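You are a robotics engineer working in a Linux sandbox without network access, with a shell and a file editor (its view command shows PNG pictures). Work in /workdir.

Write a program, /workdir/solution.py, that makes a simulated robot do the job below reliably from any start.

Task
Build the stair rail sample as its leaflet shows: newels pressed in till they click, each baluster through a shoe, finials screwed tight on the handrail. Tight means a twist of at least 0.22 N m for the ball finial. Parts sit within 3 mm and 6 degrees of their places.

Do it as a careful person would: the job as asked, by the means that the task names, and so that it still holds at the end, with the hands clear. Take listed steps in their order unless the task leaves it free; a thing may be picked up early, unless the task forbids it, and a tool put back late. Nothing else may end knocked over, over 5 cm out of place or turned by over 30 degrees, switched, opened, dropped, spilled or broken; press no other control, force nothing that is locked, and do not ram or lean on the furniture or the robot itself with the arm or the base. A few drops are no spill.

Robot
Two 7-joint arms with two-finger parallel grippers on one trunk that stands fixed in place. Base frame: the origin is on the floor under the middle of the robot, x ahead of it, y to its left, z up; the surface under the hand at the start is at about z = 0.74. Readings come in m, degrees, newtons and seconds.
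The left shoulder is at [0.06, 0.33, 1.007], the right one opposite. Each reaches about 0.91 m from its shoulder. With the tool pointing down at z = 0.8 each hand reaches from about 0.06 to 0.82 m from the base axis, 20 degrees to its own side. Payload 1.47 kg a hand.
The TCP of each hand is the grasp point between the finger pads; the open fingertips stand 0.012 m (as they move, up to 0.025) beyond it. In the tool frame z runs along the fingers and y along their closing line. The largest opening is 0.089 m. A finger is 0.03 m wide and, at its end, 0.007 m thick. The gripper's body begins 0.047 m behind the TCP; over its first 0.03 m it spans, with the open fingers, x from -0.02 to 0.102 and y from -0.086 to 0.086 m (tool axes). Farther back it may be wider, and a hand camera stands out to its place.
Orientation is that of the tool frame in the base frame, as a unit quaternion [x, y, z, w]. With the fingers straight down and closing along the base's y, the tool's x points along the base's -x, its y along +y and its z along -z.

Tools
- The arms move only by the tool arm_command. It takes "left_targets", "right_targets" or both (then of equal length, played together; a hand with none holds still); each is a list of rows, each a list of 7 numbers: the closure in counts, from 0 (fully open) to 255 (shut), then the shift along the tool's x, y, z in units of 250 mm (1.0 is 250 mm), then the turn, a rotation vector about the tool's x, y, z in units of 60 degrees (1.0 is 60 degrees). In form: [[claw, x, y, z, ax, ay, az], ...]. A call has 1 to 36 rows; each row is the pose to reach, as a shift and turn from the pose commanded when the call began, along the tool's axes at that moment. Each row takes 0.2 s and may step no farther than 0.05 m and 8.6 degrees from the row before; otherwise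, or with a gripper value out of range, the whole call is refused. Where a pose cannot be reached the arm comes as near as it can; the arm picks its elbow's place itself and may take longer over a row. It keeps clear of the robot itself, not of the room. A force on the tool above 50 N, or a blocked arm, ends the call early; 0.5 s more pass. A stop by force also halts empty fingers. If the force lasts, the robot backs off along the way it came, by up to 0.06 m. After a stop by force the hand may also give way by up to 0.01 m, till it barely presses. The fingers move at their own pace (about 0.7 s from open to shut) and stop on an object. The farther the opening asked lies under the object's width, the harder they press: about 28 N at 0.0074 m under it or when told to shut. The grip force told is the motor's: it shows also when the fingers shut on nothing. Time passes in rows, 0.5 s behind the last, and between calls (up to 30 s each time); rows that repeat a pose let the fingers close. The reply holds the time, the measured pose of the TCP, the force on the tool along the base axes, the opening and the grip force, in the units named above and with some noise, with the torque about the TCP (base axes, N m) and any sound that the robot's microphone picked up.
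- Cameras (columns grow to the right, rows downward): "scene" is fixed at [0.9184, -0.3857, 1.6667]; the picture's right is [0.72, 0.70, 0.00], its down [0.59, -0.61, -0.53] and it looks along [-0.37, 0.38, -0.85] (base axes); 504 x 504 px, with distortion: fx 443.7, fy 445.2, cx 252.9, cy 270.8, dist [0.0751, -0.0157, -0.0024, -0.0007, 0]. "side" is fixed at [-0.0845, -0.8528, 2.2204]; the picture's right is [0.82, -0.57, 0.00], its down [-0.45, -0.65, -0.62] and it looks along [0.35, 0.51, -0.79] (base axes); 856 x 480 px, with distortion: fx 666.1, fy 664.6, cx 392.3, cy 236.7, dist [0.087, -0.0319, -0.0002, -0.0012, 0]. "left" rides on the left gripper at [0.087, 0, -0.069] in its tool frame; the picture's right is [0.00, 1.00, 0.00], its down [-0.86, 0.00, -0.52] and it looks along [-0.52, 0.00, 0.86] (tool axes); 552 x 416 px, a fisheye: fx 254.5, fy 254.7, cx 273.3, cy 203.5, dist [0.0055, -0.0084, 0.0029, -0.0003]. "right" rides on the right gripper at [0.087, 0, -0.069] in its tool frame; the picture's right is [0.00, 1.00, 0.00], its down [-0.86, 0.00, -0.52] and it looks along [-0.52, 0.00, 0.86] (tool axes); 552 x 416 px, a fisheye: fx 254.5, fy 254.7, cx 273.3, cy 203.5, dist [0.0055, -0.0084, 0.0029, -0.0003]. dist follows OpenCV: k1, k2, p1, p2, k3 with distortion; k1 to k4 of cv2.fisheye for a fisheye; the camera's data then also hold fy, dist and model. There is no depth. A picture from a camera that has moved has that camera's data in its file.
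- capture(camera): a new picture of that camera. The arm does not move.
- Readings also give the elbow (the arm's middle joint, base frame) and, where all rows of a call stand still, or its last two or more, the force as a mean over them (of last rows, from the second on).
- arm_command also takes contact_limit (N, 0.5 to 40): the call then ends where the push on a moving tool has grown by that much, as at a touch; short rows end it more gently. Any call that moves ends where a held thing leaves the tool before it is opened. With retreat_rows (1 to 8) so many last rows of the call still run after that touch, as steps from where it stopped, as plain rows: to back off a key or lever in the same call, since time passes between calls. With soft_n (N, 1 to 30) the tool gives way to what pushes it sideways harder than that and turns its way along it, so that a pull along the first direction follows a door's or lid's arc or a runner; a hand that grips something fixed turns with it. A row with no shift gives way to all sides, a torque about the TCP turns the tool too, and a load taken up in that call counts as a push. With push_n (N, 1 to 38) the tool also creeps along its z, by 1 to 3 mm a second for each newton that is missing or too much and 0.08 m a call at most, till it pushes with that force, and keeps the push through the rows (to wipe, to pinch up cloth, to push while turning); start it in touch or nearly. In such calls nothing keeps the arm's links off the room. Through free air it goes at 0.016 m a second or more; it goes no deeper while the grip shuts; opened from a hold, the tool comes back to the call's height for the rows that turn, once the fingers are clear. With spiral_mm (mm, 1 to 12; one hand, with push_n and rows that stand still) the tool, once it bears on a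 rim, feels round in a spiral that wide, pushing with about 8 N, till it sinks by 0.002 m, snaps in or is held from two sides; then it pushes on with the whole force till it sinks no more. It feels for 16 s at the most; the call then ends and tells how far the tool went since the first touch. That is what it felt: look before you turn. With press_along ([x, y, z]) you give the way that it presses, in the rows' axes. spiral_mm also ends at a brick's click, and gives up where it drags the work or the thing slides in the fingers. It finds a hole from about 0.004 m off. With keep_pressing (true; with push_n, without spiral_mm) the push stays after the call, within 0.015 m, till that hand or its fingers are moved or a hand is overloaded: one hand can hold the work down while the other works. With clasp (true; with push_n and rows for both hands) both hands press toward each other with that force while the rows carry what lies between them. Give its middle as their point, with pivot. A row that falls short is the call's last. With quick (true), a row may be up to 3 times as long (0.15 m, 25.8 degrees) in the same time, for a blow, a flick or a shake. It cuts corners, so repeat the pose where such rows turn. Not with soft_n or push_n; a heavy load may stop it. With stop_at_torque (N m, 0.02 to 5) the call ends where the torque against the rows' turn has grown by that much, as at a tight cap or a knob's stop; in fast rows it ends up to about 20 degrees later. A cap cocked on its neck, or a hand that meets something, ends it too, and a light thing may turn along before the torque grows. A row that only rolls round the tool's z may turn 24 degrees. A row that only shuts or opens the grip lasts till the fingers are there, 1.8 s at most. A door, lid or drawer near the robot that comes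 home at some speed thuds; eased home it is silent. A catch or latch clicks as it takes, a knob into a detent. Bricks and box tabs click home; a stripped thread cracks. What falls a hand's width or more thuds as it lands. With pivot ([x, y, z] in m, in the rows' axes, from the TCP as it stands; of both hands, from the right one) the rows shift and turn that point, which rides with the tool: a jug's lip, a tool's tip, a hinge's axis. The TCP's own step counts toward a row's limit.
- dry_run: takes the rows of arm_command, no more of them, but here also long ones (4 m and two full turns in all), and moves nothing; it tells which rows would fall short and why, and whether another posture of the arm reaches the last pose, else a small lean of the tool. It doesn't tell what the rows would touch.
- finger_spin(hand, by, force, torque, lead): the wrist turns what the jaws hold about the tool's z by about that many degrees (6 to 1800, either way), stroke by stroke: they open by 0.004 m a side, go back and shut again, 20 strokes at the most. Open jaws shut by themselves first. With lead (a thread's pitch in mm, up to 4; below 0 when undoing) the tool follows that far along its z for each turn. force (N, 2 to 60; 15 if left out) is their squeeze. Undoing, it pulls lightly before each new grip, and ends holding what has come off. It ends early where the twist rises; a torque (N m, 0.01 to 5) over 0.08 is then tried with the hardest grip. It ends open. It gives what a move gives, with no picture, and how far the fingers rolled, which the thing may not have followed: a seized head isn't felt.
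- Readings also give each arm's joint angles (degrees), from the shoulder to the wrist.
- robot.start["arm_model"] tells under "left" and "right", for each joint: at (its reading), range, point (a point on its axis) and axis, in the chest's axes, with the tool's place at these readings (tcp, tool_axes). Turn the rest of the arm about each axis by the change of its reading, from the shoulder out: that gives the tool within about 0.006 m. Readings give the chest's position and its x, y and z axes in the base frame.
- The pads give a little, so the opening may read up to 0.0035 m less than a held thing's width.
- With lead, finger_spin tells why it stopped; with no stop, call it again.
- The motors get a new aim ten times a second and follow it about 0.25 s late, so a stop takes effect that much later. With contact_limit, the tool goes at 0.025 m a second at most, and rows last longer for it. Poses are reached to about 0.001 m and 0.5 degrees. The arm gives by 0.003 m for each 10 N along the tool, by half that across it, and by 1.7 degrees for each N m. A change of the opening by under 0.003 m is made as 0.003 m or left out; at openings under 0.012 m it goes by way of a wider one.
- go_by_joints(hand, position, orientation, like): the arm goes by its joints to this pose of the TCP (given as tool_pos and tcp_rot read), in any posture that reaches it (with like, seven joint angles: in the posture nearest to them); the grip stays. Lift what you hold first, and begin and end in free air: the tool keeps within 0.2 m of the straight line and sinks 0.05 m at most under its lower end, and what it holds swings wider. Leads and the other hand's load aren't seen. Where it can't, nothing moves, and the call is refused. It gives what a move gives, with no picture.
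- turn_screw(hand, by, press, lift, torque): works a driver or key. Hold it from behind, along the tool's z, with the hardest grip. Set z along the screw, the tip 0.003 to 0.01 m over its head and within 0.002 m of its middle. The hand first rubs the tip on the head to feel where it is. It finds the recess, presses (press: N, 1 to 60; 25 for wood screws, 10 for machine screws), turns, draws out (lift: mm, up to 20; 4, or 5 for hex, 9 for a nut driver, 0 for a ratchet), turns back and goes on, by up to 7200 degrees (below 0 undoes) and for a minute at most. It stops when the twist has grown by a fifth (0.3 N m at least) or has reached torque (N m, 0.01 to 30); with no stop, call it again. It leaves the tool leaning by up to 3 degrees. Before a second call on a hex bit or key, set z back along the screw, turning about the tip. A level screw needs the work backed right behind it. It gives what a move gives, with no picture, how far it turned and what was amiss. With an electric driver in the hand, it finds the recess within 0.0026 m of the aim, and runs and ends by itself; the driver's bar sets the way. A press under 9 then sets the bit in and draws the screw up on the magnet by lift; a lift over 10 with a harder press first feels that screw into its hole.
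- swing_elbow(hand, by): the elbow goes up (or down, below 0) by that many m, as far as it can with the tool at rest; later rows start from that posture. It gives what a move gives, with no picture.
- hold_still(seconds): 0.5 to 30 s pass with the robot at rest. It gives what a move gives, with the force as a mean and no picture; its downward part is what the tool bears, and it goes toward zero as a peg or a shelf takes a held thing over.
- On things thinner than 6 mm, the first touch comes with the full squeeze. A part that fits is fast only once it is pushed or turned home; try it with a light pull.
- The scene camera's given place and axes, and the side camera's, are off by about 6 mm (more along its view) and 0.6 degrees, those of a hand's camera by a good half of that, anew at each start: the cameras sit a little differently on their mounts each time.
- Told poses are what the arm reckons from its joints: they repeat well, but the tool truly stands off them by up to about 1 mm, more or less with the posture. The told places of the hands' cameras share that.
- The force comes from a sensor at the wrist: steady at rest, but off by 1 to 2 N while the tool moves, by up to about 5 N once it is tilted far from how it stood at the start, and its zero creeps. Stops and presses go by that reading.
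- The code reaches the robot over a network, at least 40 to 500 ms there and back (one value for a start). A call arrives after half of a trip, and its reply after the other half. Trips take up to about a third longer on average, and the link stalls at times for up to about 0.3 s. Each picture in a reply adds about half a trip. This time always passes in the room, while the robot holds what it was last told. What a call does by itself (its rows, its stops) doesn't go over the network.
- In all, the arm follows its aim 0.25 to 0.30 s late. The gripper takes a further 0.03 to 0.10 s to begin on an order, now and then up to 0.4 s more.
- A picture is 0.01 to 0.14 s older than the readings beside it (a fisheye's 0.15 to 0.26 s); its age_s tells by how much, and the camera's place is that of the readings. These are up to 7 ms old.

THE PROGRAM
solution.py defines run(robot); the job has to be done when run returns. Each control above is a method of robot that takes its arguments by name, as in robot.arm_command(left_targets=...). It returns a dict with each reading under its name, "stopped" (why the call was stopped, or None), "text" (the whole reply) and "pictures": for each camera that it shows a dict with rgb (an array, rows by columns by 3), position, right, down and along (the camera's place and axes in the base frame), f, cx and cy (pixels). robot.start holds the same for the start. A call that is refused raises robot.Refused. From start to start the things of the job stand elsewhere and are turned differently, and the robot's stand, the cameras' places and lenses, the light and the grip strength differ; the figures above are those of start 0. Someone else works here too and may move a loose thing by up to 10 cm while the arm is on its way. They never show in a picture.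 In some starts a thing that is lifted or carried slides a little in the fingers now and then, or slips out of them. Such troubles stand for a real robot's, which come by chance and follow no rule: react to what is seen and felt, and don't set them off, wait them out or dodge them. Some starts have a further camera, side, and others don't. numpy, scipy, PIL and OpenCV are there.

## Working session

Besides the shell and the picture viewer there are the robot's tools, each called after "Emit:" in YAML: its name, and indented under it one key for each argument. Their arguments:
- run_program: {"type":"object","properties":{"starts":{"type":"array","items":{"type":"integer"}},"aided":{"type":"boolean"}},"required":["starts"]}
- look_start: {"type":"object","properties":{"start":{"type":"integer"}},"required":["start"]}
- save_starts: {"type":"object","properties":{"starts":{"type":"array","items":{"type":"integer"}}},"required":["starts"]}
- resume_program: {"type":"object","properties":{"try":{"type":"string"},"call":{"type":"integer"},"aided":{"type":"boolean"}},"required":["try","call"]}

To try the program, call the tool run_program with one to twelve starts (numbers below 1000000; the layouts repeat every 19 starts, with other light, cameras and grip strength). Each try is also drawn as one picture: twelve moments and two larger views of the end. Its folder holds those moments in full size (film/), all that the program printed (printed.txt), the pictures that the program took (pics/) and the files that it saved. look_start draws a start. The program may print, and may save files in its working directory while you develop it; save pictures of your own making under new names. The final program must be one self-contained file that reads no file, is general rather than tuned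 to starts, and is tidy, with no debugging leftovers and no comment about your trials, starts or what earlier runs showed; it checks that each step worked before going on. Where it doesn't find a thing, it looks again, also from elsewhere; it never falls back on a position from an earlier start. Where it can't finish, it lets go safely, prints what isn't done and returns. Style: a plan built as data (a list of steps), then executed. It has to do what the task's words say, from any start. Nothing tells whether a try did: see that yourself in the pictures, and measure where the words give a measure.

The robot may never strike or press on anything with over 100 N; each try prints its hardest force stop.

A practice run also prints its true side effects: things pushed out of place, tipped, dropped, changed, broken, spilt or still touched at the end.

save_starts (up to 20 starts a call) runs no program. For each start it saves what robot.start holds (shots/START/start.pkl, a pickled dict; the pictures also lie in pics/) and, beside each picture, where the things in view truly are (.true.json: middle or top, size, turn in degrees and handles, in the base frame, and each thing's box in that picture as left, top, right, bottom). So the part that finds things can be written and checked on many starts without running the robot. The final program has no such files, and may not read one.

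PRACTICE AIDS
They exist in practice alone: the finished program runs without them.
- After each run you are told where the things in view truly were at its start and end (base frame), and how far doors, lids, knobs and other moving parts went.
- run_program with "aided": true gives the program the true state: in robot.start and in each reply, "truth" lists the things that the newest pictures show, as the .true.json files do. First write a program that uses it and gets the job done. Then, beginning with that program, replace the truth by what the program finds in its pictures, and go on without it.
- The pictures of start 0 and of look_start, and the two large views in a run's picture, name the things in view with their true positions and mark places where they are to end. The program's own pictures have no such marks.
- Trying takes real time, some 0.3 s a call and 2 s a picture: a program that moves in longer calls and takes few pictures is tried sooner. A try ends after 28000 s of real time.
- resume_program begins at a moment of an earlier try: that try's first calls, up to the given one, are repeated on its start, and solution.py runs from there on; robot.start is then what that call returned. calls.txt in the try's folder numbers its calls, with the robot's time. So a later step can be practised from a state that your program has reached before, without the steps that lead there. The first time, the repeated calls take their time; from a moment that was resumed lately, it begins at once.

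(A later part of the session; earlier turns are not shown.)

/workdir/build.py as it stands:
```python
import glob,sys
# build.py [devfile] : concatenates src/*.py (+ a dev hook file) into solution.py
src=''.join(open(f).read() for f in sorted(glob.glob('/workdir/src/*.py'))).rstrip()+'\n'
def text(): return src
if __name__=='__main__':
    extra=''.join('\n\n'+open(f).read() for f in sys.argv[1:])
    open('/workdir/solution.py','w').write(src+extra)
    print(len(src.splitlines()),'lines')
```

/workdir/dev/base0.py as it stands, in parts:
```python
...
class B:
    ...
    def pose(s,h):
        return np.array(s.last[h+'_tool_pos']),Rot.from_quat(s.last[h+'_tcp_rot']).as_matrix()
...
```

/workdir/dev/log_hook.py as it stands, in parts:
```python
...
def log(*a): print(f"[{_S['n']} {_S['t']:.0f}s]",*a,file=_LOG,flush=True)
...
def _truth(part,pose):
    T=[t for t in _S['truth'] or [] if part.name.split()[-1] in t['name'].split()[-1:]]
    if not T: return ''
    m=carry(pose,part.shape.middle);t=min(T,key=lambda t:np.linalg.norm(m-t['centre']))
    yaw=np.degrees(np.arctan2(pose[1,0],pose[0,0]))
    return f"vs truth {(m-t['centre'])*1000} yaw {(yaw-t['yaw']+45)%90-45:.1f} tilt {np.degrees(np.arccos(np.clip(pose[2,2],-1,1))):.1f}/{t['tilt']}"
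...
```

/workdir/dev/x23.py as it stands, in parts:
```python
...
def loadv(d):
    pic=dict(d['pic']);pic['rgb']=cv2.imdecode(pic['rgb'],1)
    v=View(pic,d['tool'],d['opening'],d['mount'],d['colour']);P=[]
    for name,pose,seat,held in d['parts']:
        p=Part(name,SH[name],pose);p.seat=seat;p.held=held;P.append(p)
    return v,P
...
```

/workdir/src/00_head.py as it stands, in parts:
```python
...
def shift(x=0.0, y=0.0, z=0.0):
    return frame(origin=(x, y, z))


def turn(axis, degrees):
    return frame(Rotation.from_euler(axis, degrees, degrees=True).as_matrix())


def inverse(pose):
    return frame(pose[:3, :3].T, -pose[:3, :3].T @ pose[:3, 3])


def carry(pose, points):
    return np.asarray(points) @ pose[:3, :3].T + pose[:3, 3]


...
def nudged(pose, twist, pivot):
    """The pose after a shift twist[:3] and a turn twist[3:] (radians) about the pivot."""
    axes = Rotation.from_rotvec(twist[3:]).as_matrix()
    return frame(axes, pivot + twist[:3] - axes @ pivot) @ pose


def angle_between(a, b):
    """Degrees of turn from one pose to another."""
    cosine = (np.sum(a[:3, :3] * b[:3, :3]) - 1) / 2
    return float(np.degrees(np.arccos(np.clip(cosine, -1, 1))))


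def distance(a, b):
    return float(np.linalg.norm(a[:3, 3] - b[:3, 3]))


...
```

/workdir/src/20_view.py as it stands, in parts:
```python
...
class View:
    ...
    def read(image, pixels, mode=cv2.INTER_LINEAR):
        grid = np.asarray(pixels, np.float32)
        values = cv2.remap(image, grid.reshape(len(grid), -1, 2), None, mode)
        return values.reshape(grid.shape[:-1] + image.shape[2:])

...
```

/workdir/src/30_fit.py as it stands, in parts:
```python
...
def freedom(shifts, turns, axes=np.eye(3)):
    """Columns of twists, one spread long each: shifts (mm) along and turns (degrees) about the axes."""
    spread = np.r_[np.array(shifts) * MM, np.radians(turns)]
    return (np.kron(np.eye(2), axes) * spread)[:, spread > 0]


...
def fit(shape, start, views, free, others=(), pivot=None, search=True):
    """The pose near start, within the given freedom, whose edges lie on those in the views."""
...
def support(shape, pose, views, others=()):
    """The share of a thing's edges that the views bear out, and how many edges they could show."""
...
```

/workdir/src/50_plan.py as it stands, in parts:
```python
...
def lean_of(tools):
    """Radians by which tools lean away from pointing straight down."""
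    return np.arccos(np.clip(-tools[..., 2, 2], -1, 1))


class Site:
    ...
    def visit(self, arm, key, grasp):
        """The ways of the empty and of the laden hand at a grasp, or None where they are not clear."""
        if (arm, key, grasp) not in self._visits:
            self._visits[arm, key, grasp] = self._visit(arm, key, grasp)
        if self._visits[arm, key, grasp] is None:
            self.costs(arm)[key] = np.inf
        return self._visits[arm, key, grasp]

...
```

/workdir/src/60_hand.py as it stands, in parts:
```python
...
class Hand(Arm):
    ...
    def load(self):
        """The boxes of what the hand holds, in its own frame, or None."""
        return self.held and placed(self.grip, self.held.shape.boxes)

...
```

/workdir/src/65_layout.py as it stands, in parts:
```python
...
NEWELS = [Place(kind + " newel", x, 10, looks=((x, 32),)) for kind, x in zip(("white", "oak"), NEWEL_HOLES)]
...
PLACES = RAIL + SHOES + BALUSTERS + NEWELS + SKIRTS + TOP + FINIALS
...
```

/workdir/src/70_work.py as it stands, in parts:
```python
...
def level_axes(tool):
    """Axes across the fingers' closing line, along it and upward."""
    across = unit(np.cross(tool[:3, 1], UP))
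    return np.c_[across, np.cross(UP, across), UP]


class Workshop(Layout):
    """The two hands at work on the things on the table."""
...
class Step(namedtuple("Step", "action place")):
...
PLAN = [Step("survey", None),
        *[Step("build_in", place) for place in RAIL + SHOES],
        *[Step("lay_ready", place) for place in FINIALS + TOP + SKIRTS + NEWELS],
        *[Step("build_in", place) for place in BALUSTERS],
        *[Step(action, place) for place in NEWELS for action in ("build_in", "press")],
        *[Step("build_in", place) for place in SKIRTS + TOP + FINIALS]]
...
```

```bash
cd /workdir; cat > dev/slide_hook.py <<'E'
# dev only: newels alone, gripped higher and more tilted than the program believes
import sys
PLACES[:]=NEWELS
PLAN[:]=[Step("survey",None),*[Step(a,p) for p in NEWELS for a in ("build_in","press")]]
_take0=Workshop.take;_SEEN=set()
def _take1(s,hand,part,visit):
    if 'newel' not in part.name or part.name in _SEEN or sys._getframe(1).f_code.co_name!='build_in': return _take0(s,hand,part,visit)
    _SEEN.add(part.name);rng=np.random.default_rng(int(abs(part.pose[0,3])*1e4))
    up,pitch=rng.uniform(0.012,0.022),rng.uniform(3,12)*rng.choice([-1,1])
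    tool=shift(*visit.pose[:3,2]*up)@visit.tool@turn('y',pitch);change=inverse(visit.tool)@tool
    high=shift(z=visit.raised.tool[2,3]-visit.tool[2,3]+0.03)@tool
    _take0(s,hand,part,visit._replace(tool=tool,raised=visit.raised._replace(tool=high)))
    hand.grip=change@hand.grip;hand.origin=visit._replace(pose=hand.origin.pose);log('INJECT',part.name,round(up*1000),round(pitch))
Workshop.take=_take1
_fs=Workshop.far_slide
def _fs1(s,part,view,pivot,share):
    _refit_saved=Workshop.refit;r=_fs(s,part,view,pivot,share)
    log('FAR',part.name,round(share,2),None if r is None else ((r-part.pose)[:3,3]*1000,round(angle_between(r,part.pose)),_truth(part,r)));return r
Workshop.far_slide=_fs1
E
python3 build.py dev/log_hook.py dev/slide_hook.py; cat /tmp/route.log
```

```text
2200 lines
0 sim 752 cpu 57 ssh*:r50,50A30(4.9) ffi*:l-18,70(2.9) ffi*:l-28,60(4.7)
1 sim 722 cpu 44 ffi*:l-23,65(2.8) ffi*:l-28,60(3.4)
```

Emit:
run_program:
  starts: [0,1,2,3,4,5,6,7,8,9,10,11]
  aided: true

```text
start 0: the program ran to its end; ended at 357 s after 196 calls; force stops 0; side effects: none; picture: runs/024_start0/film.png
truly, at the start (base frame, m): oak sample base middle [0.557, 0.087, 0.763], turned -88.0 degrees; oak shoe rail middle [0.709, 0.122, 0.748], turned 73.0 degrees; iron shoe middle [0.711, -0.08, 0.751], turned 158.0 degrees; twisted baluster middle [0.546, -0.231, 0.843], turned -97.0 degrees; iron shoe middle [0.584, -0.334, 0.751], turned -137.0 degrees; knuckle baluster middle [0.486, -0.224, 0.843], turned -97.0 degrees; iron shoe middle [0.826, -0.145, 0.751], turned -75.0 degrees; knuckle baluster middle [0.605, -0.239, 0.843], turned -97.0 degrees; iron shoe middle [0.398, -0.288, 0.751], turned -18.0 degrees; twisted baluster middle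 [0.665, -0.246, 0.843], turned -97.0 degrees; white newel skirt middle [0.439, 0.546, 0.753], turned 99.0 degrees; oak newel skirt middle [0.689, 0.452, 0.753], turned 173.0 degrees; oak handrail middle [0.448, 0.053, 0.76], turned -90.0 degrees; white newel middle [0.392, 0.376, 0.761], turned -85.0 degrees; oak newel middle [0.68, 0.578, 0.761], turned -35.0 degrees; ball finial middle [0.574, 0.568, 0.757], turned -167.0 degrees
truly, at the end (base frame, m): oak sample base middle [0.557, 0.087, 0.763], turned -88.0 degrees; oak shoe rail middle [0.709, 0.122, 0.748], turned 73.0 degrees; iron shoe middle [0.711, -0.08, 0.751], turned 158.0 degrees; twisted baluster middle [0.546, -0.231, 0.843], turned -97.0 degrees; iron shoe middle [0.584, -0.334, 0.751], turned -137.0 degrees; knuckle baluster middle [0.486, -0.224, 0.843], turned -97.0 degrees; iron shoe middle [0.826, -0.145, 0.751], turned -75.0 degrees; knuckle baluster middle [0.605, -0.239, 0.843], turned -97.0 degrees; iron shoe middle [0.398, -0.288, 0.751], turned -18.0 degrees; twisted baluster middle [0.665, -0.246, 0.843], turned -97.0 degrees; white newel skirt middle [0.439, 0.546, 0.753], turned 99.0 degrees; oak newel skirt middle [0.689, 0.452, 0.753], turned 173.0 degrees; oak handrail middle [0.448, 0.053, 0.76], turned -90.0 degrees; white newel middle [0.559, 0.258, 0.867], turned -88.0 degrees; oak newel middle [0.572, -0.082, 0.867], turned 92.0 degrees; ball finial middle [0.574, 0.568, 0.757], turned -167.0 degrees
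The stair rail sample is built.

start 1: the program ran to its end; ended at 390 s after 173 calls; force stops 0; side effects: none; picture: runs/024_start1/film.png
truly, at the start (base frame, m): oak sample base middle [0.551, 0.058, 0.763], turned -91.0 degrees; oak shoe rail middle [0.676, 0.086, 0.748], turned -93.0 degrees; iron shoe middle [0.579, -0.354, 0.751], turned 69.0 degrees; twisted baluster middle [0.559, -0.246, 0.843], turned -98.0 degrees; iron shoe middle [0.758, -0.123, 0.751], turned 114.0 degrees; knuckle baluster middle [0.5, -0.238, 0.843], turned -98.0 degrees; iron shoe middle [0.407, -0.26, 0.751], turned -151.0 degrees; knuckle baluster middle [0.619, -0.254, 0.843], turned -98.0 degrees; iron shoe middle [0.764, -0.354, 0.751], turned 42.0 degrees; twisted baluster middle [0.678, -0.263, 0.843], turned -98.0 degrees; white newel skirt middle [0.594, 0.587, 0.753], turned -115.0 degrees; oak newel skirt middle [0.738, 0.505, 0.753], turned -15.0 degrees; oak handrail middle [0.445, 0.08, 0.76], turned -90.0 degrees; white newel middle [0.386, 0.328, 0.761], turned 83.0 degrees; oak newel middle [0.669, 0.27, 0.856], turned 134.0 degrees; ball finial middle [0.619, 0.464, 0.757], turned -61.0 degrees
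truly, at the end (base frame, m): oak sample base middle [0.551, 0.058, 0.763], turned -91.0 degrees; oak shoe rail middle [0.676, 0.086, 0.748], turned -93.0 degrees; iron shoe middle [0.579, -0.354, 0.751], turned 69.0 degrees; twisted baluster middle [0.559, -0.246, 0.843], turned -98.0 degrees; iron shoe middle [0.758, -0.123, 0.751], turned 114.0 degrees; knuckle baluster middle [0.5, -0.238, 0.843], turned -98.0 degrees; iron shoe middle [0.407, -0.26, 0.751], turned -151.0 degrees; knuckle baluster middle [0.619, -0.254, 0.843], turned -98.0 degrees; iron shoe middle [0.764, -0.354, 0.751], turned 42.0 degrees; twisted baluster middle [0.678, -0.263, 0.843], turned -98.0 degrees; white newel skirt middle [0.594, 0.587, 0.753], turned -115.0 degrees; oak newel skirt middle [0.738, 0.505, 0.753], turned -15.0 degrees; oak handrail middle [0.445, 0.08, 0.76], turned -90.0 degrees; white newel middle [0.563, 0.228, 0.867], turned 179.0 degrees; oak newel middle [0.557, -0.112, 0.867], turned 89.0 degrees; ball finial middle [0.619, 0.464, 0.757], turned -61.0 degrees
The stair rail sample is built.

start 2: the program ran to its end; ended at 220 s after 124 calls; force stops 0; side effects: none; picture: runs/024_start2/film.png
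truly, at the start (base frame, m): oak sample base middle [0.564, -0.032, 0.763], turned -87.0 degrees; oak shoe rail middle [0.704, -0.126, 0.748], turned 94.0 degrees; iron shoe middle [0.57, -0.488, 0.751], turned 150.0 degrees; twisted baluster middle [0.501, -0.349, 0.843], turned -73.0 degrees; iron shoe middle [0.683, -0.484, 0.751], turned 176.0 degrees; knuckle baluster middle [0.444, -0.367, 0.843], turned -73.0 degrees; iron shoe middle [0.868, -0.358, 0.751], turned -161.0 degrees; knuckle baluster middle [0.559, -0.332, 0.843], turned -73.0 degrees; iron shoe middle [0.475, -0.458, 0.751], turned -141.0 degrees; twisted baluster middle [0.616, -0.315, 0.843], turned -73.0 degrees; white newel skirt middle [0.788, 0.393, 0.753], turned -44.0 degrees; oak newel skirt middle [0.631, 0.457, 0.753], turned -161.0 degrees; oak handrail middle [0.442, -0.014, 0.76], turned -88.0 degrees; white newel middle [0.709, 0.164, 0.856], turned -93.0 degrees; oak newel middle [0.607, 0.34, 0.856], turned -111.0 degrees; ball finial middle [0.44, 0.298, 0.757], turned 26.0 degrees
truly, at the end (base frame, m): oak sample base middle [0.564, -0.032, 0.763], turned -87.0 degrees; oak shoe rail middle [0.704, -0.126, 0.748], turned 94.0 degrees; iron shoe middle [0.57, -0.488, 0.751], turned 150.0 degrees; twisted baluster middle [0.501, -0.349, 0.843], turned -73.0 degrees; iron shoe middle [0.683, -0.484, 0.751], turned 176.0 degrees; knuckle baluster middle [0.444, -0.367, 0.843], turned -73.0 degrees; iron shoe middle [0.868, -0.358, 0.751], turned -161.0 degrees; knuckle baluster middle [0.559, -0.332, 0.843], turned -73.0 degrees; iron shoe middle [0.475, -0.458, 0.751], turned -141.0 degrees; twisted baluster middle [0.616, -0.315, 0.843], turned -73.0 degrees; white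 newel skirt middle [0.788, 0.393, 0.753], turned -44.0 degrees; oak newel skirt middle [0.631, 0.457, 0.753], turned -161.0 degrees; oak handrail middle [0.442, -0.014, 0.76], turned -88.0 degrees; white newel middle [0.564, 0.138, 0.867], turned -87.0 degrees; oak newel middle [0.581, -0.202, 0.867], turned -87.0 degrees; ball finial middle [0.44, 0.298, 0.757], turned 26.0 degrees
The stair rail sample is built.

start 3: the program ran to its end; ended at 286 s after 180 calls; force stops 0; side effects: none; picture: runs/024_start3/film.png
truly, at the start (base frame, m): oak sample base middle [0.503, 0.081, 0.763], turned -91.0 degrees; oak shoe rail middle [0.625, 0.079, 0.748], turned -91.0 degrees; iron shoe middle [0.649, -0.107, 0.751], turned -137.0 degrees; twisted baluster middle [0.502, -0.209, 0.843], turned -87.0 degrees; iron shoe middle [0.806, -0.262, 0.751], turned 2.0 degrees; knuckle baluster middle [0.442, -0.212, 0.843], turned -87.0 degrees; iron shoe middle [0.475, -0.305, 0.751], turned -123.0 degrees; knuckle baluster middle [0.562, -0.206, 0.843], turned -87.0 degrees; iron shoe middle [0.716, -0.266, 0.751], turned -25.0 degrees; twisted baluster middle [0.621, -0.203, 0.843], turned -87.0 degrees; white newel skirt middle [0.5, 0.49, 0.753], turned -61.0 degrees; oak newel skirt middle [0.704, 0.544, 0.753], turned 46.0 degrees; oak handrail middle [0.392, 0.07, 0.76], turned -92.0 degrees; white newel middle [0.419, 0.345, 0.856], turned -119.0 degrees; oak newel middle [0.706, 0.352, 0.761], turned 57.0 degrees; ball finial middle [0.411, 0.453, 0.757], turned 63.0 degrees
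truly, at the end (base frame, m): oak sample base middle [0.501, 0.08, 0.763], turned -91.0 degrees; oak shoe rail middle [0.625, 0.079, 0.748], turned -91.0 degrees; iron shoe middle [0.649, -0.107, 0.751], turned -137.0 degrees; twisted baluster middle [0.502, -0.209, 0.843], turned -87.0 degrees; iron shoe middle [0.806, -0.262, 0.751], turned 2.0 degrees; knuckle baluster middle [0.442, -0.212, 0.843], turned -87.0 degrees; iron shoe middle [0.475, -0.305, 0.751], turned -123.0 degrees; knuckle baluster middle [0.562, -0.206, 0.843], turned -87.0 degrees; iron shoe middle [0.716, -0.266, 0.751], turned -25.0 degrees; twisted baluster middle [0.621, -0.203, 0.843], turned -87.0 degrees; white newel skirt middle [0.5, 0.49, 0.753], turned -61.0 degrees; oak newel skirt middle [0.704, 0.544, 0.753], turned 46.0 degrees; oak handrail middle [0.392, 0.07, 0.76], turned -92.0 degrees; white newel middle [0.513, 0.25, 0.867], turned -91.0 degrees; oak newel middle [0.507, -0.09, 0.867], turned 179.0 degrees; ball finial middle [0.411, 0.453, 0.757], turned 63.0 degrees
The stair rail sample is built.

start 4: the program ran to its end; ended at 261 s after 123 calls; force stops 0; side effects: none; picture: runs/024_start4/film.png
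truly, at the start (base frame, m): oak sample base middle [0.518, -0.021, 0.763], turned -91.0 degrees; oak shoe rail middle [0.66, 0.0, 0.748], turned -100.0 degrees; iron shoe middle [0.681, -0.179, 0.751], turned -23.0 degrees; twisted baluster middle [0.521, -0.31, 0.843], turned -95.0 degrees; iron shoe middle [0.377, -0.26, 0.751], turned -39.0 degrees; knuckle baluster middle [0.461, -0.305, 0.843], turned -95.0 degrees; iron shoe middle [0.458, -0.397, 0.751], turned 159.0 degrees; knuckle baluster middle [0.581, -0.315, 0.843], turned -95.0 degrees; iron shoe middle [0.736, -0.319, 0.751], turned -98.0 degrees; twisted baluster middle [0.641, -0.319, 0.843], turned -95.0 degrees; white newel skirt middle [0.388, 0.268, 0.753], turned 56.0 degrees; oak newel skirt middle [0.477, 0.438, 0.753], turned 100.0 degrees; oak handrail middle [0.405, -0.021, 0.76], turned -88.0 degrees; white newel middle [0.563, 0.372, 0.856], turned 174.0 degrees; oak newel middle [0.705, 0.291, 0.761], turned -97.0 degrees; ball finial middle [0.64, 0.349, 0.757], turned -147.0 degrees
truly, at the end (base frame, m): oak sample base middle [0.519, -0.021, 0.763], turned -91.0 degrees; oak shoe rail middle [0.66, 0.0, 0.748], turned -100.0 degrees; iron shoe middle [0.681, -0.179, 0.751], turned -23.0 degrees; twisted baluster middle [0.521, -0.31, 0.843], turned -95.0 degrees; iron shoe middle [0.377, -0.26, 0.751], turned -39.0 degrees; knuckle baluster middle [0.461, -0.305, 0.843], turned -95.0 degrees; iron shoe middle [0.458, -0.397, 0.751], turned 159.0 degrees; knuckle baluster middle [0.581, -0.315, 0.843], turned -95.0 degrees; iron shoe middle [0.736, -0.319, 0.751], turned -98.0 degrees; twisted baluster middle [0.641, -0.319, 0.843], turned -95.0 degrees; white newel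 skirt middle [0.388, 0.268, 0.753], turned 56.0 degrees; oak newel skirt middle [0.477, 0.438, 0.753], turned 100.0 degrees; oak handrail middle [0.405, -0.021, 0.76], turned -88.0 degrees; white newel middle [0.532, 0.148, 0.867], turned 178.0 degrees; oak newel middle [0.523, -0.191, 0.867], turned 179.0 degrees; ball finial middle [0.64, 0.349, 0.757], turned -147.0 degrees
The stair rail sample is built.

start 5: the program ran to its end; ended at 660 s after 325 calls; force stops 0; side effects: none; picture: runs/024_start5/film.png
truly, at the start (base frame, m): oak sample base middle [0.464, -0.095, 0.763], turned -87.0 degrees; oak shoe rail middle [0.578, -0.168, 0.748], turned -93.0 degrees; iron shoe middle [0.374, -0.475, 0.751], turned 91.0 degrees; twisted baluster middle [0.445, -0.372, 0.843], turned -85.0 degrees; iron shoe middle [0.516, -0.454, 0.751], turned 146.0 degrees; knuckle baluster middle [0.385, -0.378, 0.843], turned -85.0 degrees; iron shoe middle [0.47, -0.525, 0.751], turned 6.0 degrees; knuckle baluster middle [0.504, -0.367, 0.843], turned -85.0 degrees; iron shoe middle [0.594, -0.456, 0.751], turned 175.0 degrees; twisted baluster middle [0.564, -0.361, 0.843], turned -85.0 degrees; white newel skirt middle [0.7, 0.21, 0.753], turned -18.0 degrees; oak newel skirt middle [0.658, 0.385, 0.753], turned -53.0 degrees; oak handrail middle [0.334, -0.09, 0.76], turned 93.0 degrees; white newel middle [0.603, 0.113, 0.761], turned -105.0 degrees; oak newel middle [0.513, 0.334, 0.761], turned 142.0 degrees; ball finial middle [0.386, 0.345, 0.757], turned 100.0 degrees
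truly, at the end (base frame, m): oak sample base middle [0.464, -0.095, 0.763], turned -87.0 degrees; oak shoe rail middle [0.578, -0.168, 0.748], turned -93.0 degrees; iron shoe middle [0.374, -0.475, 0.751], turned 91.0 degrees; twisted baluster middle [0.445, -0.373, 0.843], turned -84.0 degrees; iron shoe middle [0.516, -0.454, 0.751], turned 146.0 degrees; knuckle baluster middle [0.385, -0.378, 0.843], turned -85.0 degrees; iron shoe middle [0.47, -0.525, 0.751], turned 6.0 degrees; knuckle baluster middle [0.507, -0.361, 0.843], turned -85.0 degrees; iron shoe middle [0.594, -0.456, 0.751], turned 175.0 degrees; twisted baluster middle [0.564, -0.362, 0.843], turned -85.0 degrees; white newel skirt middle [0.7, 0.21, 0.753], turned -18.0 degrees; oak newel skirt middle [0.658, 0.385, 0.753], turned -53.0 degrees; oak handrail middle [0.334, -0.09, 0.76], turned 93.0 degrees; white newel middle [0.465, 0.075, 0.867], turned -87.0 degrees; oak newel middle [0.481, -0.264, 0.867], turned -87.0 degrees; ball finial middle [0.386, 0.345, 0.757], turned 100.0 degrees
Trouble at build in white newel at -170 mm: the white newel is not where it was
Trouble at build in oak newel at 170 mm: the oak newel is not where it was
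The stair rail sample is built.

start 6: the program ran to its end; ended at 326 s after 188 calls; force stops 0; side effects: none; picture: runs/024_start6/film.png
truly, at the start (base frame, m): oak sample base middle [0.448, 0.057, 0.763], turned -93.0 degrees; oak shoe rail middle [0.606, 0.083, 0.748], turned -101.0 degrees; iron shoe middle [0.617, -0.095, 0.751], turned -28.0 degrees; twisted baluster middle [0.544, -0.241, 0.843], turned -84.0 degrees; iron shoe middle [0.343, -0.204, 0.751], turned 178.0 degrees; knuckle baluster middle [0.484, -0.247, 0.843], turned -84.0 degrees; iron shoe middle [0.591, -0.325, 0.751], turned -62.0 degrees; knuckle baluster middle [0.603, -0.235, 0.843], turned -84.0 degrees; iron shoe middle [0.576, -0.39, 0.751], turned -56.0 degrees; twisted baluster middle [0.663, -0.23, 0.843], turned -84.0 degrees; white newel skirt middle [0.39, 0.548, 0.753], turned 99.0 degrees; oak newel skirt middle [0.525, 0.61, 0.753], turned 100.0 degrees; oak handrail middle [0.317, 0.239, 0.76], turned -95.0 degrees; white newel middle [0.652, 0.456, 0.856], turned 38.0 degrees; oak newel middle [0.676, 0.353, 0.761], turned 27.0 degrees; ball finial middle [0.317, 0.532, 0.757], turned -91.0 degrees
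truly, at the end (base frame, m): oak sample base middle [0.448, 0.057, 0.763], turned -93.0 degrees; oak shoe rail middle [0.606, 0.083, 0.748], turned -101.0 degrees; iron shoe middle [0.617, -0.095, 0.751], turned -28.0 degrees; twisted baluster middle [0.544, -0.241, 0.843], turned -84.0 degrees; iron shoe middle [0.343, -0.204, 0.751], turned 178.0 degrees; knuckle baluster middle [0.484, -0.247, 0.843], turned -84.0 degrees; iron shoe middle [0.591, -0.325, 0.751], turned -62.0 degrees; knuckle baluster middle [0.603, -0.235, 0.843], turned -84.0 degrees; iron shoe middle [0.576, -0.39, 0.751], turned -56.0 degrees; twisted baluster middle [0.663, -0.23, 0.843], turned -84.0 degrees; white newel skirt middle [0.39, 0.548, 0.753], turned 99.0 degrees; oak newel skirt middle [0.525, 0.61, 0.753], turned 100.0 degrees; oak handrail middle [0.317, 0.239, 0.76], turned -95.0 degrees; white newel middle [0.467, 0.226, 0.867], turned -94.0 degrees; oak newel middle [0.446, -0.114, 0.867], turned 177.0 degrees; ball finial middle [0.317, 0.532, 0.757], turned -91.0 degrees
Trouble at build in oak newel at 170 mm: the oak newel is not where it was
The stair rail sample is built.

start 7: the program ran to its end; ended at 620 s after 387 calls; force stops 0; side effects: none; picture: runs/024_start7/film.png
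truly, at the start (base frame, m): oak sample base middle [0.516, -0.02, 0.763], turned -90.0 degrees; oak shoe rail middle [0.673, -0.026, 0.748], turned -107.0 degrees; iron shoe middle [0.386, -0.443, 0.751], turned 35.0 degrees; twisted baluster middle [0.416, -0.318, 0.843], turned -79.0 degrees; iron shoe middle [0.728, -0.329, 0.751], turned -162.0 degrees; knuckle baluster middle [0.357, -0.33, 0.843], turned -79.0 degrees; iron shoe middle [0.638, -0.396, 0.751], turned -115.0 degrees; knuckle baluster middle [0.475, -0.307, 0.843], turned -79.0 degrees; iron shoe middle [0.679, -0.454, 0.751], turned 160.0 degrees; twisted baluster middle [0.533, -0.295, 0.843], turned -79.0 degrees; white newel skirt middle [0.483, 0.462, 0.753], turned -148.0 degrees; oak newel skirt middle [0.4, 0.31, 0.753], turned -99.0 degrees; oak handrail middle [0.33, 0.009, 0.76], turned -90.0 degrees; white newel middle [0.604, 0.375, 0.856], turned 170.0 degrees; oak newel middle [0.694, 0.259, 0.761], turned -92.0 degrees; ball finial middle [0.631, 0.166, 0.757], turned 61.0 degrees
truly, at the end (base frame, m): oak sample base middle [0.514, -0.022, 0.763], turned -90.0 degrees; oak shoe rail middle [0.673, -0.026, 0.748], turned -107.0 degrees; iron shoe middle [0.386, -0.443, 0.751], turned 35.0 degrees; twisted baluster middle [0.416, -0.319, 0.843], turned -79.0 degrees; iron shoe middle [0.728, -0.329, 0.751], turned -162.0 degrees; knuckle baluster middle [0.357, -0.331, 0.843], turned -79.0 degrees; iron shoe middle [0.638, -0.396, 0.751], turned -115.0 degrees; knuckle baluster middle [0.475, -0.307, 0.843], turned -79.0 degrees; iron shoe middle [0.679, -0.454, 0.751], turned 160.0 degrees; twisted baluster middle [0.533, -0.295, 0.843], turned -79.0 degrees; white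 newel skirt middle [0.483, 0.462, 0.753], turned -148.0 degrees; oak newel skirt middle [0.4, 0.31, 0.753], turned -99.0 degrees; oak handrail middle [0.33, 0.009, 0.76], turned -90.0 degrees; white newel middle [0.523, 0.148, 0.867], turned 90.0 degrees; oak newel middle [0.524, -0.192, 0.867], turned -1.0 degrees; ball finial middle [0.594, 0.176, 0.757], turned 155.0 degrees
Trouble at build in white newel at -170 mm: the white newel does not go in
Trouble at build in oak newel at 170 mm: the oak newel is not where it was
The stair rail sample is built.

start 8: the program ran to its end; ended at 580 s after 356 calls; force stops 0; side effects: none; picture: runs/024_start8/film.png
truly, at the start (base frame, m): oak sample base middle [0.579, 0.03, 0.763], turned -90.0 degrees; oak shoe rail middle [0.699, -0.068, 0.748], turned 99.0 degrees; iron shoe middle [0.813, -0.356, 0.751], turned 161.0 degrees; twisted baluster middle [0.616, -0.261, 0.843], turned -90.0 degrees; iron shoe middle [0.403, -0.117, 0.751], turned 2.0 degrees; knuckle baluster middle [0.556, -0.261, 0.843], turned -90.0 degrees; iron shoe middle [0.537, -0.345, 0.751], turned 15.0 degrees; knuckle baluster middle [0.676, -0.26, 0.843], turned -90.0 degrees; iron shoe middle [0.855, -0.264, 0.751], turned -109.0 degrees; twisted baluster middle [0.736, -0.26, 0.843], turned -90.0 degrees; white newel skirt middle [0.588, 0.483, 0.753], turned -3.0 degrees; oak newel skirt middle [0.762, 0.481, 0.753], turned 176.0 degrees; oak handrail middle [0.475, 0.034, 0.76], turned -90.0 degrees; white newel middle [0.778, 0.342, 0.761], turned -35.0 degrees; oak newel middle [0.413, 0.392, 0.761], turned 68.0 degrees; ball finial middle [0.777, 0.281, 0.757], turned 2.0 degrees
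truly, at the end (base frame, m): oak sample base middle [0.579, 0.03, 0.763], turned -90.0 degrees; oak shoe rail middle [0.699, -0.068, 0.748], turned 99.0 degrees; iron shoe middle [0.813, -0.356, 0.751], turned 161.0 degrees; twisted baluster middle [0.616, -0.261, 0.843], turned -90.0 degrees; iron shoe middle [0.403, -0.117, 0.751], turned 2.0 degrees; knuckle baluster middle [0.556, -0.261, 0.843], turned -90.0 degrees; iron shoe middle [0.537, -0.345, 0.751], turned 15.0 degrees; knuckle baluster middle [0.676, -0.26, 0.843], turned -90.0 degrees; iron shoe middle [0.855, -0.264, 0.751], turned -109.0 degrees; twisted baluster middle [0.736, -0.26, 0.843], turned -90.0 degrees; white newel skirt middle [0.588, 0.483, 0.753], turned -3.0 degrees; oak newel skirt middle [0.762, 0.481, 0.753], turned 176.0 degrees; oak handrail middle [0.475, 0.034, 0.76], turned -90.0 degrees; white newel middle [0.588, 0.2, 0.867], turned -90.0 degrees; oak newel middle [0.588, -0.14, 0.867], turned 90.0 degrees; ball finial middle [0.777, 0.281, 0.757], turned 2.0 degrees
Trouble at build in oak newel at 170 mm: the oak newel does not go in
The stair rail sample is built.

start 9: the program ran to its end; ended at 493 s after 270 calls; force stops 0; side effects: none; picture: runs/024_start9/film.png
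truly, at the start (base frame, m): oak sample base middle [0.504, 0.094, 0.763], turned -90.0 degrees; oak shoe rail middle [0.635, 0.08, 0.748], turned -90.0 degrees; iron shoe middle [0.688, -0.233, 0.751], turned -100.0 degrees; twisted baluster middle [0.489, -0.218, 0.843], turned -92.0 degrees; iron shoe middle [0.461, -0.332, 0.751], turned 48.0 degrees; knuckle baluster middle [0.429, -0.216, 0.843], turned -92.0 degrees; iron shoe middle [0.36, -0.276, 0.751], turned 106.0 degrees; knuckle baluster middle [0.548, -0.22, 0.843], turned -92.0 degrees; iron shoe middle [0.693, -0.054, 0.751], turned 81.0 degrees; twisted baluster middle [0.608, -0.222, 0.843], turned -92.0 degrees; white newel skirt middle [0.426, 0.363, 0.753], turned 23.0 degrees; oak newel skirt middle [0.632, 0.268, 0.753], turned -113.0 degrees; oak handrail middle [0.391, 0.078, 0.76], turned -92.0 degrees; white newel middle [0.716, 0.386, 0.761], turned 142.0 degrees; oak newel middle [0.695, 0.522, 0.761], turned -178.0 degrees; ball finial middle [0.334, 0.337, 0.757], turned -174.0 degrees
truly, at the end (base frame, m): oak sample base middle [0.504, 0.094, 0.763], turned -90.0 degrees; oak shoe rail middle [0.635, 0.08, 0.748], turned -90.0 degrees; iron shoe middle [0.688, -0.233, 0.751], turned -100.0 degrees; twisted baluster middle [0.489, -0.218, 0.843], turned -92.0 degrees; iron shoe middle [0.461, -0.332, 0.751], turned 48.0 degrees; knuckle baluster middle [0.429, -0.216, 0.843], turned -92.0 degrees; iron shoe middle [0.36, -0.276, 0.751], turned 106.0 degrees; knuckle baluster middle [0.548, -0.22, 0.843], turned -92.0 degrees; iron shoe middle [0.693, -0.054, 0.751], turned 81.0 degrees; twisted baluster middle [0.608, -0.222, 0.843], turned -92.0 degrees; white newel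 skirt middle [0.426, 0.363, 0.753], turned 23.0 degrees; oak newel skirt middle [0.632, 0.268, 0.753], turned -113.0 degrees; oak handrail middle [0.391, 0.078, 0.76], turned -92.0 degrees; white newel middle [0.512, 0.264, 0.867], turned 91.0 degrees; oak newel middle [0.514, -0.076, 0.867], turned -179.0 degrees; ball finial middle [0.334, 0.337, 0.757], turned -174.0 degrees
Trouble at build in oak newel at 170 mm: the oak newel is not where it was
The stair rail sample is built.

start 10: the program ran to its end; ended at 246 s after 124 calls; force stops 0; side effects: none; picture: runs/024_start10/film.png
truly, at the start (base frame, m): oak sample base middle [0.51, 0.005, 0.763], turned -94.0 degrees; oak shoe rail middle [0.628, 0.003, 0.748], turned -88.0 degrees; iron shoe middle [0.513, -0.34, 0.751], turned 122.0 degrees; twisted baluster middle [0.471, -0.266, 0.843], turned -90.0 degrees; iron shoe middle [0.704, -0.266, 0.751], turned 20.0 degrees; knuckle baluster middle [0.411, -0.266, 0.843], turned -90.0 degrees; iron shoe middle [0.525, -0.42, 0.751], turned -60.0 degrees; knuckle baluster middle [0.531, -0.266, 0.843], turned -90.0 degrees; iron shoe middle [0.462, -0.457, 0.751], turned -33.0 degrees; twisted baluster middle [0.591, -0.266, 0.843], turned -90.0 degrees; white newel skirt middle [0.396, 0.449, 0.753], turned 37.0 degrees; oak newel skirt middle [0.503, 0.413, 0.753], turned -80.0 degrees; oak handrail middle [0.391, 0.006, 0.76], turned -91.0 degrees; white newel middle [0.651, 0.229, 0.856], turned -176.0 degrees; oak newel middle [0.629, 0.434, 0.765], turned -2.0 degrees; ball finial middle [0.436, 0.329, 0.757], turned -146.0 degrees
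truly, at the end (base frame, m): oak sample base middle [0.51, 0.005, 0.763], turned -94.0 degrees; oak shoe rail middle [0.628, 0.003, 0.748], turned -88.0 degrees; iron shoe middle [0.513, -0.34, 0.751], turned 122.0 degrees; twisted baluster middle [0.471, -0.266, 0.843], turned -90.0 degrees; iron shoe middle [0.704, -0.266, 0.751], turned 20.0 degrees; knuckle baluster middle [0.411, -0.266, 0.843], turned -90.0 degrees; iron shoe middle [0.525, -0.42, 0.751], turned -60.0 degrees; knuckle baluster middle [0.531, -0.266, 0.843], turned -90.0 degrees; iron shoe middle [0.462, -0.457, 0.751], turned -33.0 degrees; twisted baluster middle [0.591, -0.266, 0.843], turned -90.0 degrees; white newel skirt middle [0.396, 0.449, 0.753], turned 37.0 degrees; oak newel skirt middle [0.503, 0.413, 0.753], turned -81.0 degrees; oak handrail middle [0.391, 0.006, 0.76], turned -91.0 degrees; white newel middle [0.531, 0.174, 0.867], turned 176.0 degrees; oak newel middle [0.507, -0.166, 0.867], turned 86.0 degrees; ball finial middle [0.436, 0.329, 0.757], turned -146.0 degrees
The stair rail sample is built.

start 11: the program ran to its end; ended at 372 s after 189 calls; force stops 0; side effects: none; picture: runs/024_start11/film.png
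truly, at the start (base frame, m): oak sample base middle [0.436, 0.091, 0.763], turned -89.0 degrees; oak shoe rail middle [0.6, 0.065, 0.748], turned -92.0 degrees; iron shoe middle [0.319, -0.227, 0.751], turned 128.0 degrees; twisted baluster middle [0.471, -0.228, 0.843], turned -71.0 degrees; iron shoe middle [0.602, -0.362, 0.751], turned -70.0 degrees; knuckle baluster middle [0.415, -0.248, 0.843], turned -71.0 degrees; iron shoe middle [0.376, -0.387, 0.751], turned 156.0 degrees; knuckle baluster middle [0.528, -0.209, 0.843], turned -71.0 degrees; iron shoe middle [0.604, -0.11, 0.751], turned 118.0 degrees; twisted baluster middle [0.585, -0.19, 0.843], turned -71.0 degrees; white newel skirt middle [0.702, 0.501, 0.753], turned 143.0 degrees; oak newel skirt middle [0.54, 0.54, 0.753], turned 16.0 degrees; oak handrail middle [0.327, 0.055, 0.76], turned 89.0 degrees; white newel middle [0.497, 0.443, 0.761], turned -11.0 degrees; oak newel middle [0.574, 0.287, 0.856], turned -20.0 degrees; ball finial middle [0.674, 0.369, 0.757], turned -91.0 degrees
truly, at the end (base frame, m): oak sample base middle [0.436, 0.091, 0.763], turned -89.0 degrees; oak shoe rail middle [0.6, 0.065, 0.748], turned -92.0 degrees; iron shoe middle [0.319, -0.227, 0.751], turned 128.0 degrees; twisted baluster middle [0.471, -0.228, 0.843], turned -71.0 degrees; iron shoe middle [0.602, -0.362, 0.751], turned -70.0 degrees; knuckle baluster middle [0.415, -0.248, 0.843], turned -71.0 degrees; iron shoe middle [0.376, -0.387, 0.751], turned 156.0 degrees; knuckle baluster middle [0.528, -0.209, 0.843], turned -71.0 degrees; iron shoe middle [0.604, -0.11, 0.751], turned 118.0 degrees; twisted baluster middle [0.585, -0.19, 0.843], turned -71.0 degrees; white newel skirt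 middle [0.702, 0.501, 0.753], turned 143.0 degrees; oak newel skirt middle [0.54, 0.54, 0.753], turned 16.0 degrees; oak handrail middle [0.327, 0.055, 0.76], turned 89.0 degrees; white newel middle [0.443, 0.261, 0.867], turned -89.0 degrees; oak newel middle [0.446, -0.079, 0.867], turned 1.0 degrees; ball finial middle [0.674, 0.369, 0.757], turned -91.0 degrees
Trouble at build in white newel at -170 mm: the white newel is not where it was
The stair rail sample is built.
```

```bash
cd /workdir; python3 build.py; cat /tmp/route.log; for s in $(seq 0 11); do echo "=== $s"; awk '/INJECT|FAR|TROUBLE in build_in/{print} /== lower/{n=0;on=1;next} on&&/arm /{n++} on&&/look|==/{print "   lower calls",n;on=0}' runs/024_start$s/log.txt | cut -c1-200; done
```

```text
2200 lines
0 sim 752 cpu 57 ssh*:r50,50A30(4.9) ffi*:l-18,70(2.9) ffi*:l-28,60(4.7)
1 sim 722 cpu 44 ffi*:l-23,65(2.8) ffi*:l-28,60(3.4)
2 sim 712 cpu 60 ffi*:l53,-35(3.0) ffi*:r-28,60(2.7)
3 sim 747 cpu 319 ffi*:l-38,50(2.6) ffi*:l-22,-22(2.2 270s) ffi*:l-33,55(2.5)
4 sim 724 cpu 43 ffi*:l-23,65(3.0) ffi*:r-23,65(3.0)
=== 0
[64 134s] INJECT white newel 13 8
[68 139s] FAR white newel 0.55 None
   lower calls 78
[173 310s] INJECT oak newel 12 7
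[177 316s] FAR oak newel 0.43 None
   lower calls 4
=== 1
[113 257s] INJECT white newel 20 -9
[118 265s] FAR white newel 0.55 None
   lower calls 4
[152 342s] INJECT oak newel 14 8
[156 347s] FAR oak newel 0.48 None
   lower calls 4
=== 2
[67 126s] INJECT white newel 14 -11
[70 129s] FAR white newel 0.61 None
   lower calls 4
[103 183s] INJECT oak newel 21 4
[106 186s] FAR oak newel 0.37 None
   lower calls 4
=== 3
[66 119s] INJECT white newel 16 11
[69 122s] FAR white newel 0.67 None
   lower calls 4
[101 173s] INJECT oak newel 18 -4
[106 181s] FAR oak newel 0.13 (array([  9.92,   5.89, -14.42]), 8, 'vs truth [-1.03 -3.72  2.15] yaw 1.7 tilt 8.1/4')
[109 185s] FAR oak newel 0.29 None
   lower calls 54
=== 4
[65 146s] INJECT white newel 13 -3
[68 149s] FAR white newel 0.64 None
   lower calls 4
[98 209s] INJECT oak newel 16 4
[103 216s] FAR oak newel 0.47 None
   lower calls 4
=== 5
[61 142s] TROUBLE in build_in the white newel is not where it was
[130 273s] FAR white newel 0.55 None
   lower calls 4
[163 340s] INJECT oak newel 16 10
[169 349s] FAR oak newel 0.33 None
   lower calls 46
[217 429s] TROUBLE in build_in the oak newel is not where it was
[282 574s] FAR oak newel 0.34 None
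   lower calls 4
[304 613s] FAR oak newel 0.58 None
   lower calls 4
=== 6
[65 119s] INJECT white newel 16 -6
[69 124s] FAR white newel 0.65 None
   lower calls 4
[95 169s] TROUBLE in build_in the oak newel is not where it was
[167 288s] FAR oak newel 0.49 None
   lower calls 4
=== 7
[64 117s] INJECT white newel 22 11
[67 120s] FAR white newel 0.34 None
[171 254s] TROUBLE in build_in the white newel does not go in
   lower calls 104
[176 259s] FAR white newel 0.48 None
   lower calls 4
[251 382s] FAR white newel 0.6 None
   lower calls 4
[283 436s] INJECT oak newel 20 5
[287 440s] FAR oak newel 0.28 None
   lower calls 4
[293 450s] TROUBLE in build_in the oak newel is not where it was
[362 576s] FAR oak newel 0.36 None
   lower calls 8
=== 8
[64 125s] INJECT white newel 19 10
[69 131s] FAR white newel 0.64 None
   lower calls 68
[167 277s] INJECT oak newel 20 -11
[172 283s] FAR oak newel 0.27 None
[256 400s] TROUBLE in build_in the oak newel does not go in
   lower calls 84
[262 409s] FAR oak newel 0.51 None
   lower calls 4
[338 544s] FAR oak newel 0.44 None
   lower calls 4
=== 9
[64 134s] INJECT white newel 13 3
[68 140s] FAR white newel 0.56 None
   lower calls 4
[101 196s] INJECT oak newel 21 6
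[105 203s] FAR oak newel 0.45 None
   lower calls 50
[157 279s] TROUBLE in build_in the oak newel is not where it was
[226 414s] FAR oak newel 0.42 None
   lower calls 4
[249 452s] FAR oak newel 0.48 None
   lower calls 4
=== 10
[66 137s] INJECT white newel 17 5
[69 140s] FAR white newel 0.53 None
   lower calls 4
[102 201s] INJECT oak newel 16 4
[106 208s] FAR oak newel 0.5 None
   lower calls 4
=== 11
[62 132s] TROUBLE in build_in the white newel is not where it was
[134 270s] FAR white newel 0.54 None
   lower calls 4
[168 332s] INJECT oak newel 15 8
[171 336s] FAR oak newel 0.41 None
   lower calls 4
```

```bash
cd /workdir/dev; export OMP_NUM_THREADS=1 OPENBLAS_NUM_THREADS=1; cat > x29.py <<'E'
from x23 import *
def cases():
    for s in range(12):
        d=f'/workdir/runs/024_start{s}/';L=open(d+'log.txt').read().splitlines();num=lambda l:int(l[1:].split()[0])
        for i,l in enumerate(L):
            if 'INJECT' in l:
                a=next(num(x) for x in L[i::-1] if '] look' in x);b=next(num(x) for x in L[i:] if '] look' in x)
                da,db=(pickle.load(open(f'{d}v{n:04d}.pkl','rb')) for n in (a,b))
                va,Pa=loadv(da);v,P=loadv(db);part=[p for p in P if p.held][0]
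                q=[p for p in Pa if p.name==part.name][0]
                T=[t for t in db['truth'] if t['name']==part.name]
                yield f'{s} {l.split("INJECT")[1]}',v,part,[p for p in P if p is not part],v.tool@inverse(va.tool)@q.pose,T[0] if T else None
if __name__=='__main__':
  for tag,v,part,others,true,T in cases():
    p0=part.pose;sh=part.shape;axes=v.tool[:3,:3];pivot=carry(v.tool,(0,0,0.01));la=level_axes(v.tool)
    def rd(p,fr,search=True):
        p=fit(sh,p,[v],fr,others,pivot,search);return (p,*support(sh,p,[v],others))
    def e(r): return f'{r[1]:.2f} {((r[0]-true)[:3,3]@la*1000).round().astype(int)}'
    close=rd(p0,freedom((0.7,0.3,0.7),(0,0.5,0),axes),False)
    fr=freedom((4,0.3,4),(0,5,0),axes)
    far=max([rd(shift(z=-s)@p0,fr) for s in (0,0.012)],key=lambda r:r[1]-3*distance(r[0],close[0]))
    again=rd(rd(far[0],fr)[0],fr)
    out=[]
    for f2,rolls in ((freedom((4,1,4),(3,4,3),axes),(-6,0,6)),(freedom((4,0.3,4),(0,4,0),axes),(0,))):
        c=[rd(rd(nudged(shift(z=-sunk)@p0,np.r_[0,0,0,la@np.radians([roll,pitch,0])],pivot),f2)[0],f2) for sunk,pitch,roll in itertools.product((0.01,0.025),(-14,-7,0,7,14),rolls)]
        out.append(max(c,key=lambda r:r[1]))
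    print(tag,'| lean',round(np.degrees(lean_of(v.tool))),'chk',T and ((carry(true,sh.middle)-T['centre'])@la*1000).round(),f'true {support(sh,true,[v],others)[0]:.2f} close {close[1]:.2f} | far',e(far),'| again',e(again),'| wide',e(out[0]),'| flat',e(out[1]),flush=True)
E
python3 x29.py
```

```text
0  white newel 13 8 | lean 55 chk [ 0. -1.  1.] true 0.34 close 0.25 | far 0.55 [-6  1 -4] | again 0.48 [ 0  1 -2] | wide 0.51 [-20   2  -7] | flat 0.49 [-28   1  -7]
0  oak newel 12 7 | lean 80 chk [-0.  1.  0.] true 0.28 close 0.08 | far 0.43 [-1  1  0] | again 0.43 [-1  1  0] | wide 0.45 [-2 -1  0] | flat 0.43 [-1  1  0]
1  white newel 20 -9 | lean 80 chk [-3. -1. -0.] true 0.13 close 0.15 | far 0.55 [0 1 0] | again 0.55 [0 1 0] | wide 0.55 [0 0 0] | flat 0.55 [0 1 0]
1  oak newel 14 8 | lean 35 chk [1. 1. 1.] true 0.46 close 0.21 | far 0.48 [0 0 0] | again 0.48 [0 0 0] | wide 0.48 [0 0 0] | flat 0.48 [0 0 0]
2  white newel 14 -11 | lean 35 chk [1. 0. 1.] true 0.23 close 0.21 | far 0.61 [0 1 0] | again 0.61 [0 1 0] | wide 0.61 [0 1 0] | flat 0.61 [0 1 0]
2  oak newel 21 4 | lean 35 chk [ 2. -0.  1.] true 0.22 close 0.14 | far 0.37 [-1  1  1] | again 0.38 [-1  1  1] | wide 0.38 [-1  0  1] | flat 0.38 [-1  1  1]
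3  white newel 16 11 | lean 35 chk [-1.  0.  1.] true 0.62 close 0.14 | far 0.67 [0 0 0] | again 0.67 [0 0 0] | wide 0.67 [0 0 0] | flat 0.67 [0 0 0]
3  oak newel 18 -4 | lean 65 chk [-0.  1.  1.] true 0.46 close 0.07 | far 0.13 [-1  0 15] | again 0.15 [11 -1 17] | wide 0.34 [-4 -6  2] | flat 0.55 [0 0 0]
4  white newel 13 -3 | lean 30 chk [ 0. -1.  0.] true 0.46 close 0.40 | far 0.64 [0 1 0] | again 0.64 [0 1 0] | wide 0.66 [0 0 0] | flat 0.64 [0 1 0]
4  oak newel 16 4 | lean 60 chk [1. 0. 1.] true 0.36 close 0.22 | far 0.47 [-1  0 -1] | again 0.45 [-1  0 -1] | wide 0.47 [-1  0 -1] | flat 0.48 [-1  0 -1]
5  oak newel 16 10 | lean 70 chk [ 1. -1.  1.] true 0.46 close 0.19 | far 0.33 [-36   0  -5] | again 0.40 [-16   0  -8] | wide 0.50 [3 1 0] | flat 0.49 [3 0 0]
6  white newel 16 -6 | lean 35 chk [ 1. -1.  1.] true 0.56 close 0.39 | far 0.65 [0 0 0] | again 0.65 [0 0 0] | wide 0.65 [0 0 0] | flat 0.65 [0 0 0]
7  white newel 22 11 | lean 35 chk [ 0. -1.  1.] true 0.34 close 0.13 | far 0.34 [-9  1 14] | again 0.41 [-6  1  8] | wide 0.52 [0 0 0] | flat 0.50 [0 1 0]
7  oak newel 20 5 | lean 40 chk [-16.   1.  -9.] true 0.23 close 0.14 | far 0.28 [1 0 0] | again 0.28 [ 1  0 -1] | wide 0.44 [49  0 17] | flat 0.44 [49  0 17]
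8  white newel 19 10 | lean 75 chk [-1.  1.  0.] true 0.53 close 0.21 | far 0.64 [-1  0 -1] | again 0.64 [ 0  0 -1] | wide 0.67 [ 0  0 -1] | flat 0.64 [ 0  0 -1]
8  oak newel 20 -11 | lean 55 chk [-0.  0.  0.] true 0.41 close 0.10 | far 0.27 [30  0  0] | again 0.42 [-2  0  1] | wide 0.43 [-3  0  1] | flat 0.42 [-2  0  0]
9  white newel 13 3 | lean 70 chk [-0. -2.  0.] true 0.43 close 0.40 | far 0.56 [1 0 0] | again 0.56 [1 0 0] | wide 0.56 [1 0 0] | flat 0.56 [1 0 0]
9  oak newel 21 6 | lean 90 chk [ 1.  2. -1.] true 0.37 close 0.11 | far 0.45 [-3  0 -2] | again 0.43 [-8  0 -3] | wide 0.45 [-3  0 -2] | flat 0.43 [-8  0 -3]
10  white newel 17 5 | lean 35 chk [ 0. -1.  1.] true 0.22 close 0.36 | far 0.53 [0 1 0] | again 0.54 [0 1 0] | wide 0.57 [0 0 0] | flat 0.54 [0 1 0]
10  oak newel 16 4 | lean 80 chk [-2.  1.  1.] true 0.27 close 0.07 | far 0.50 [11  1  0] | again 0.50 [12  1  1] | wide 0.50 [12  1  1] | flat 0.50 [12  1  1]
11  oak newel 15 8 | lean 35 chk [ 2. -1.  0.] true 0.27 close 0.17 | far 0.41 [-1  1  0] | again 0.41 [-1  1  0] | wide 0.44 [-1  0  0] | flat 0.41 [-1  1  0]
```

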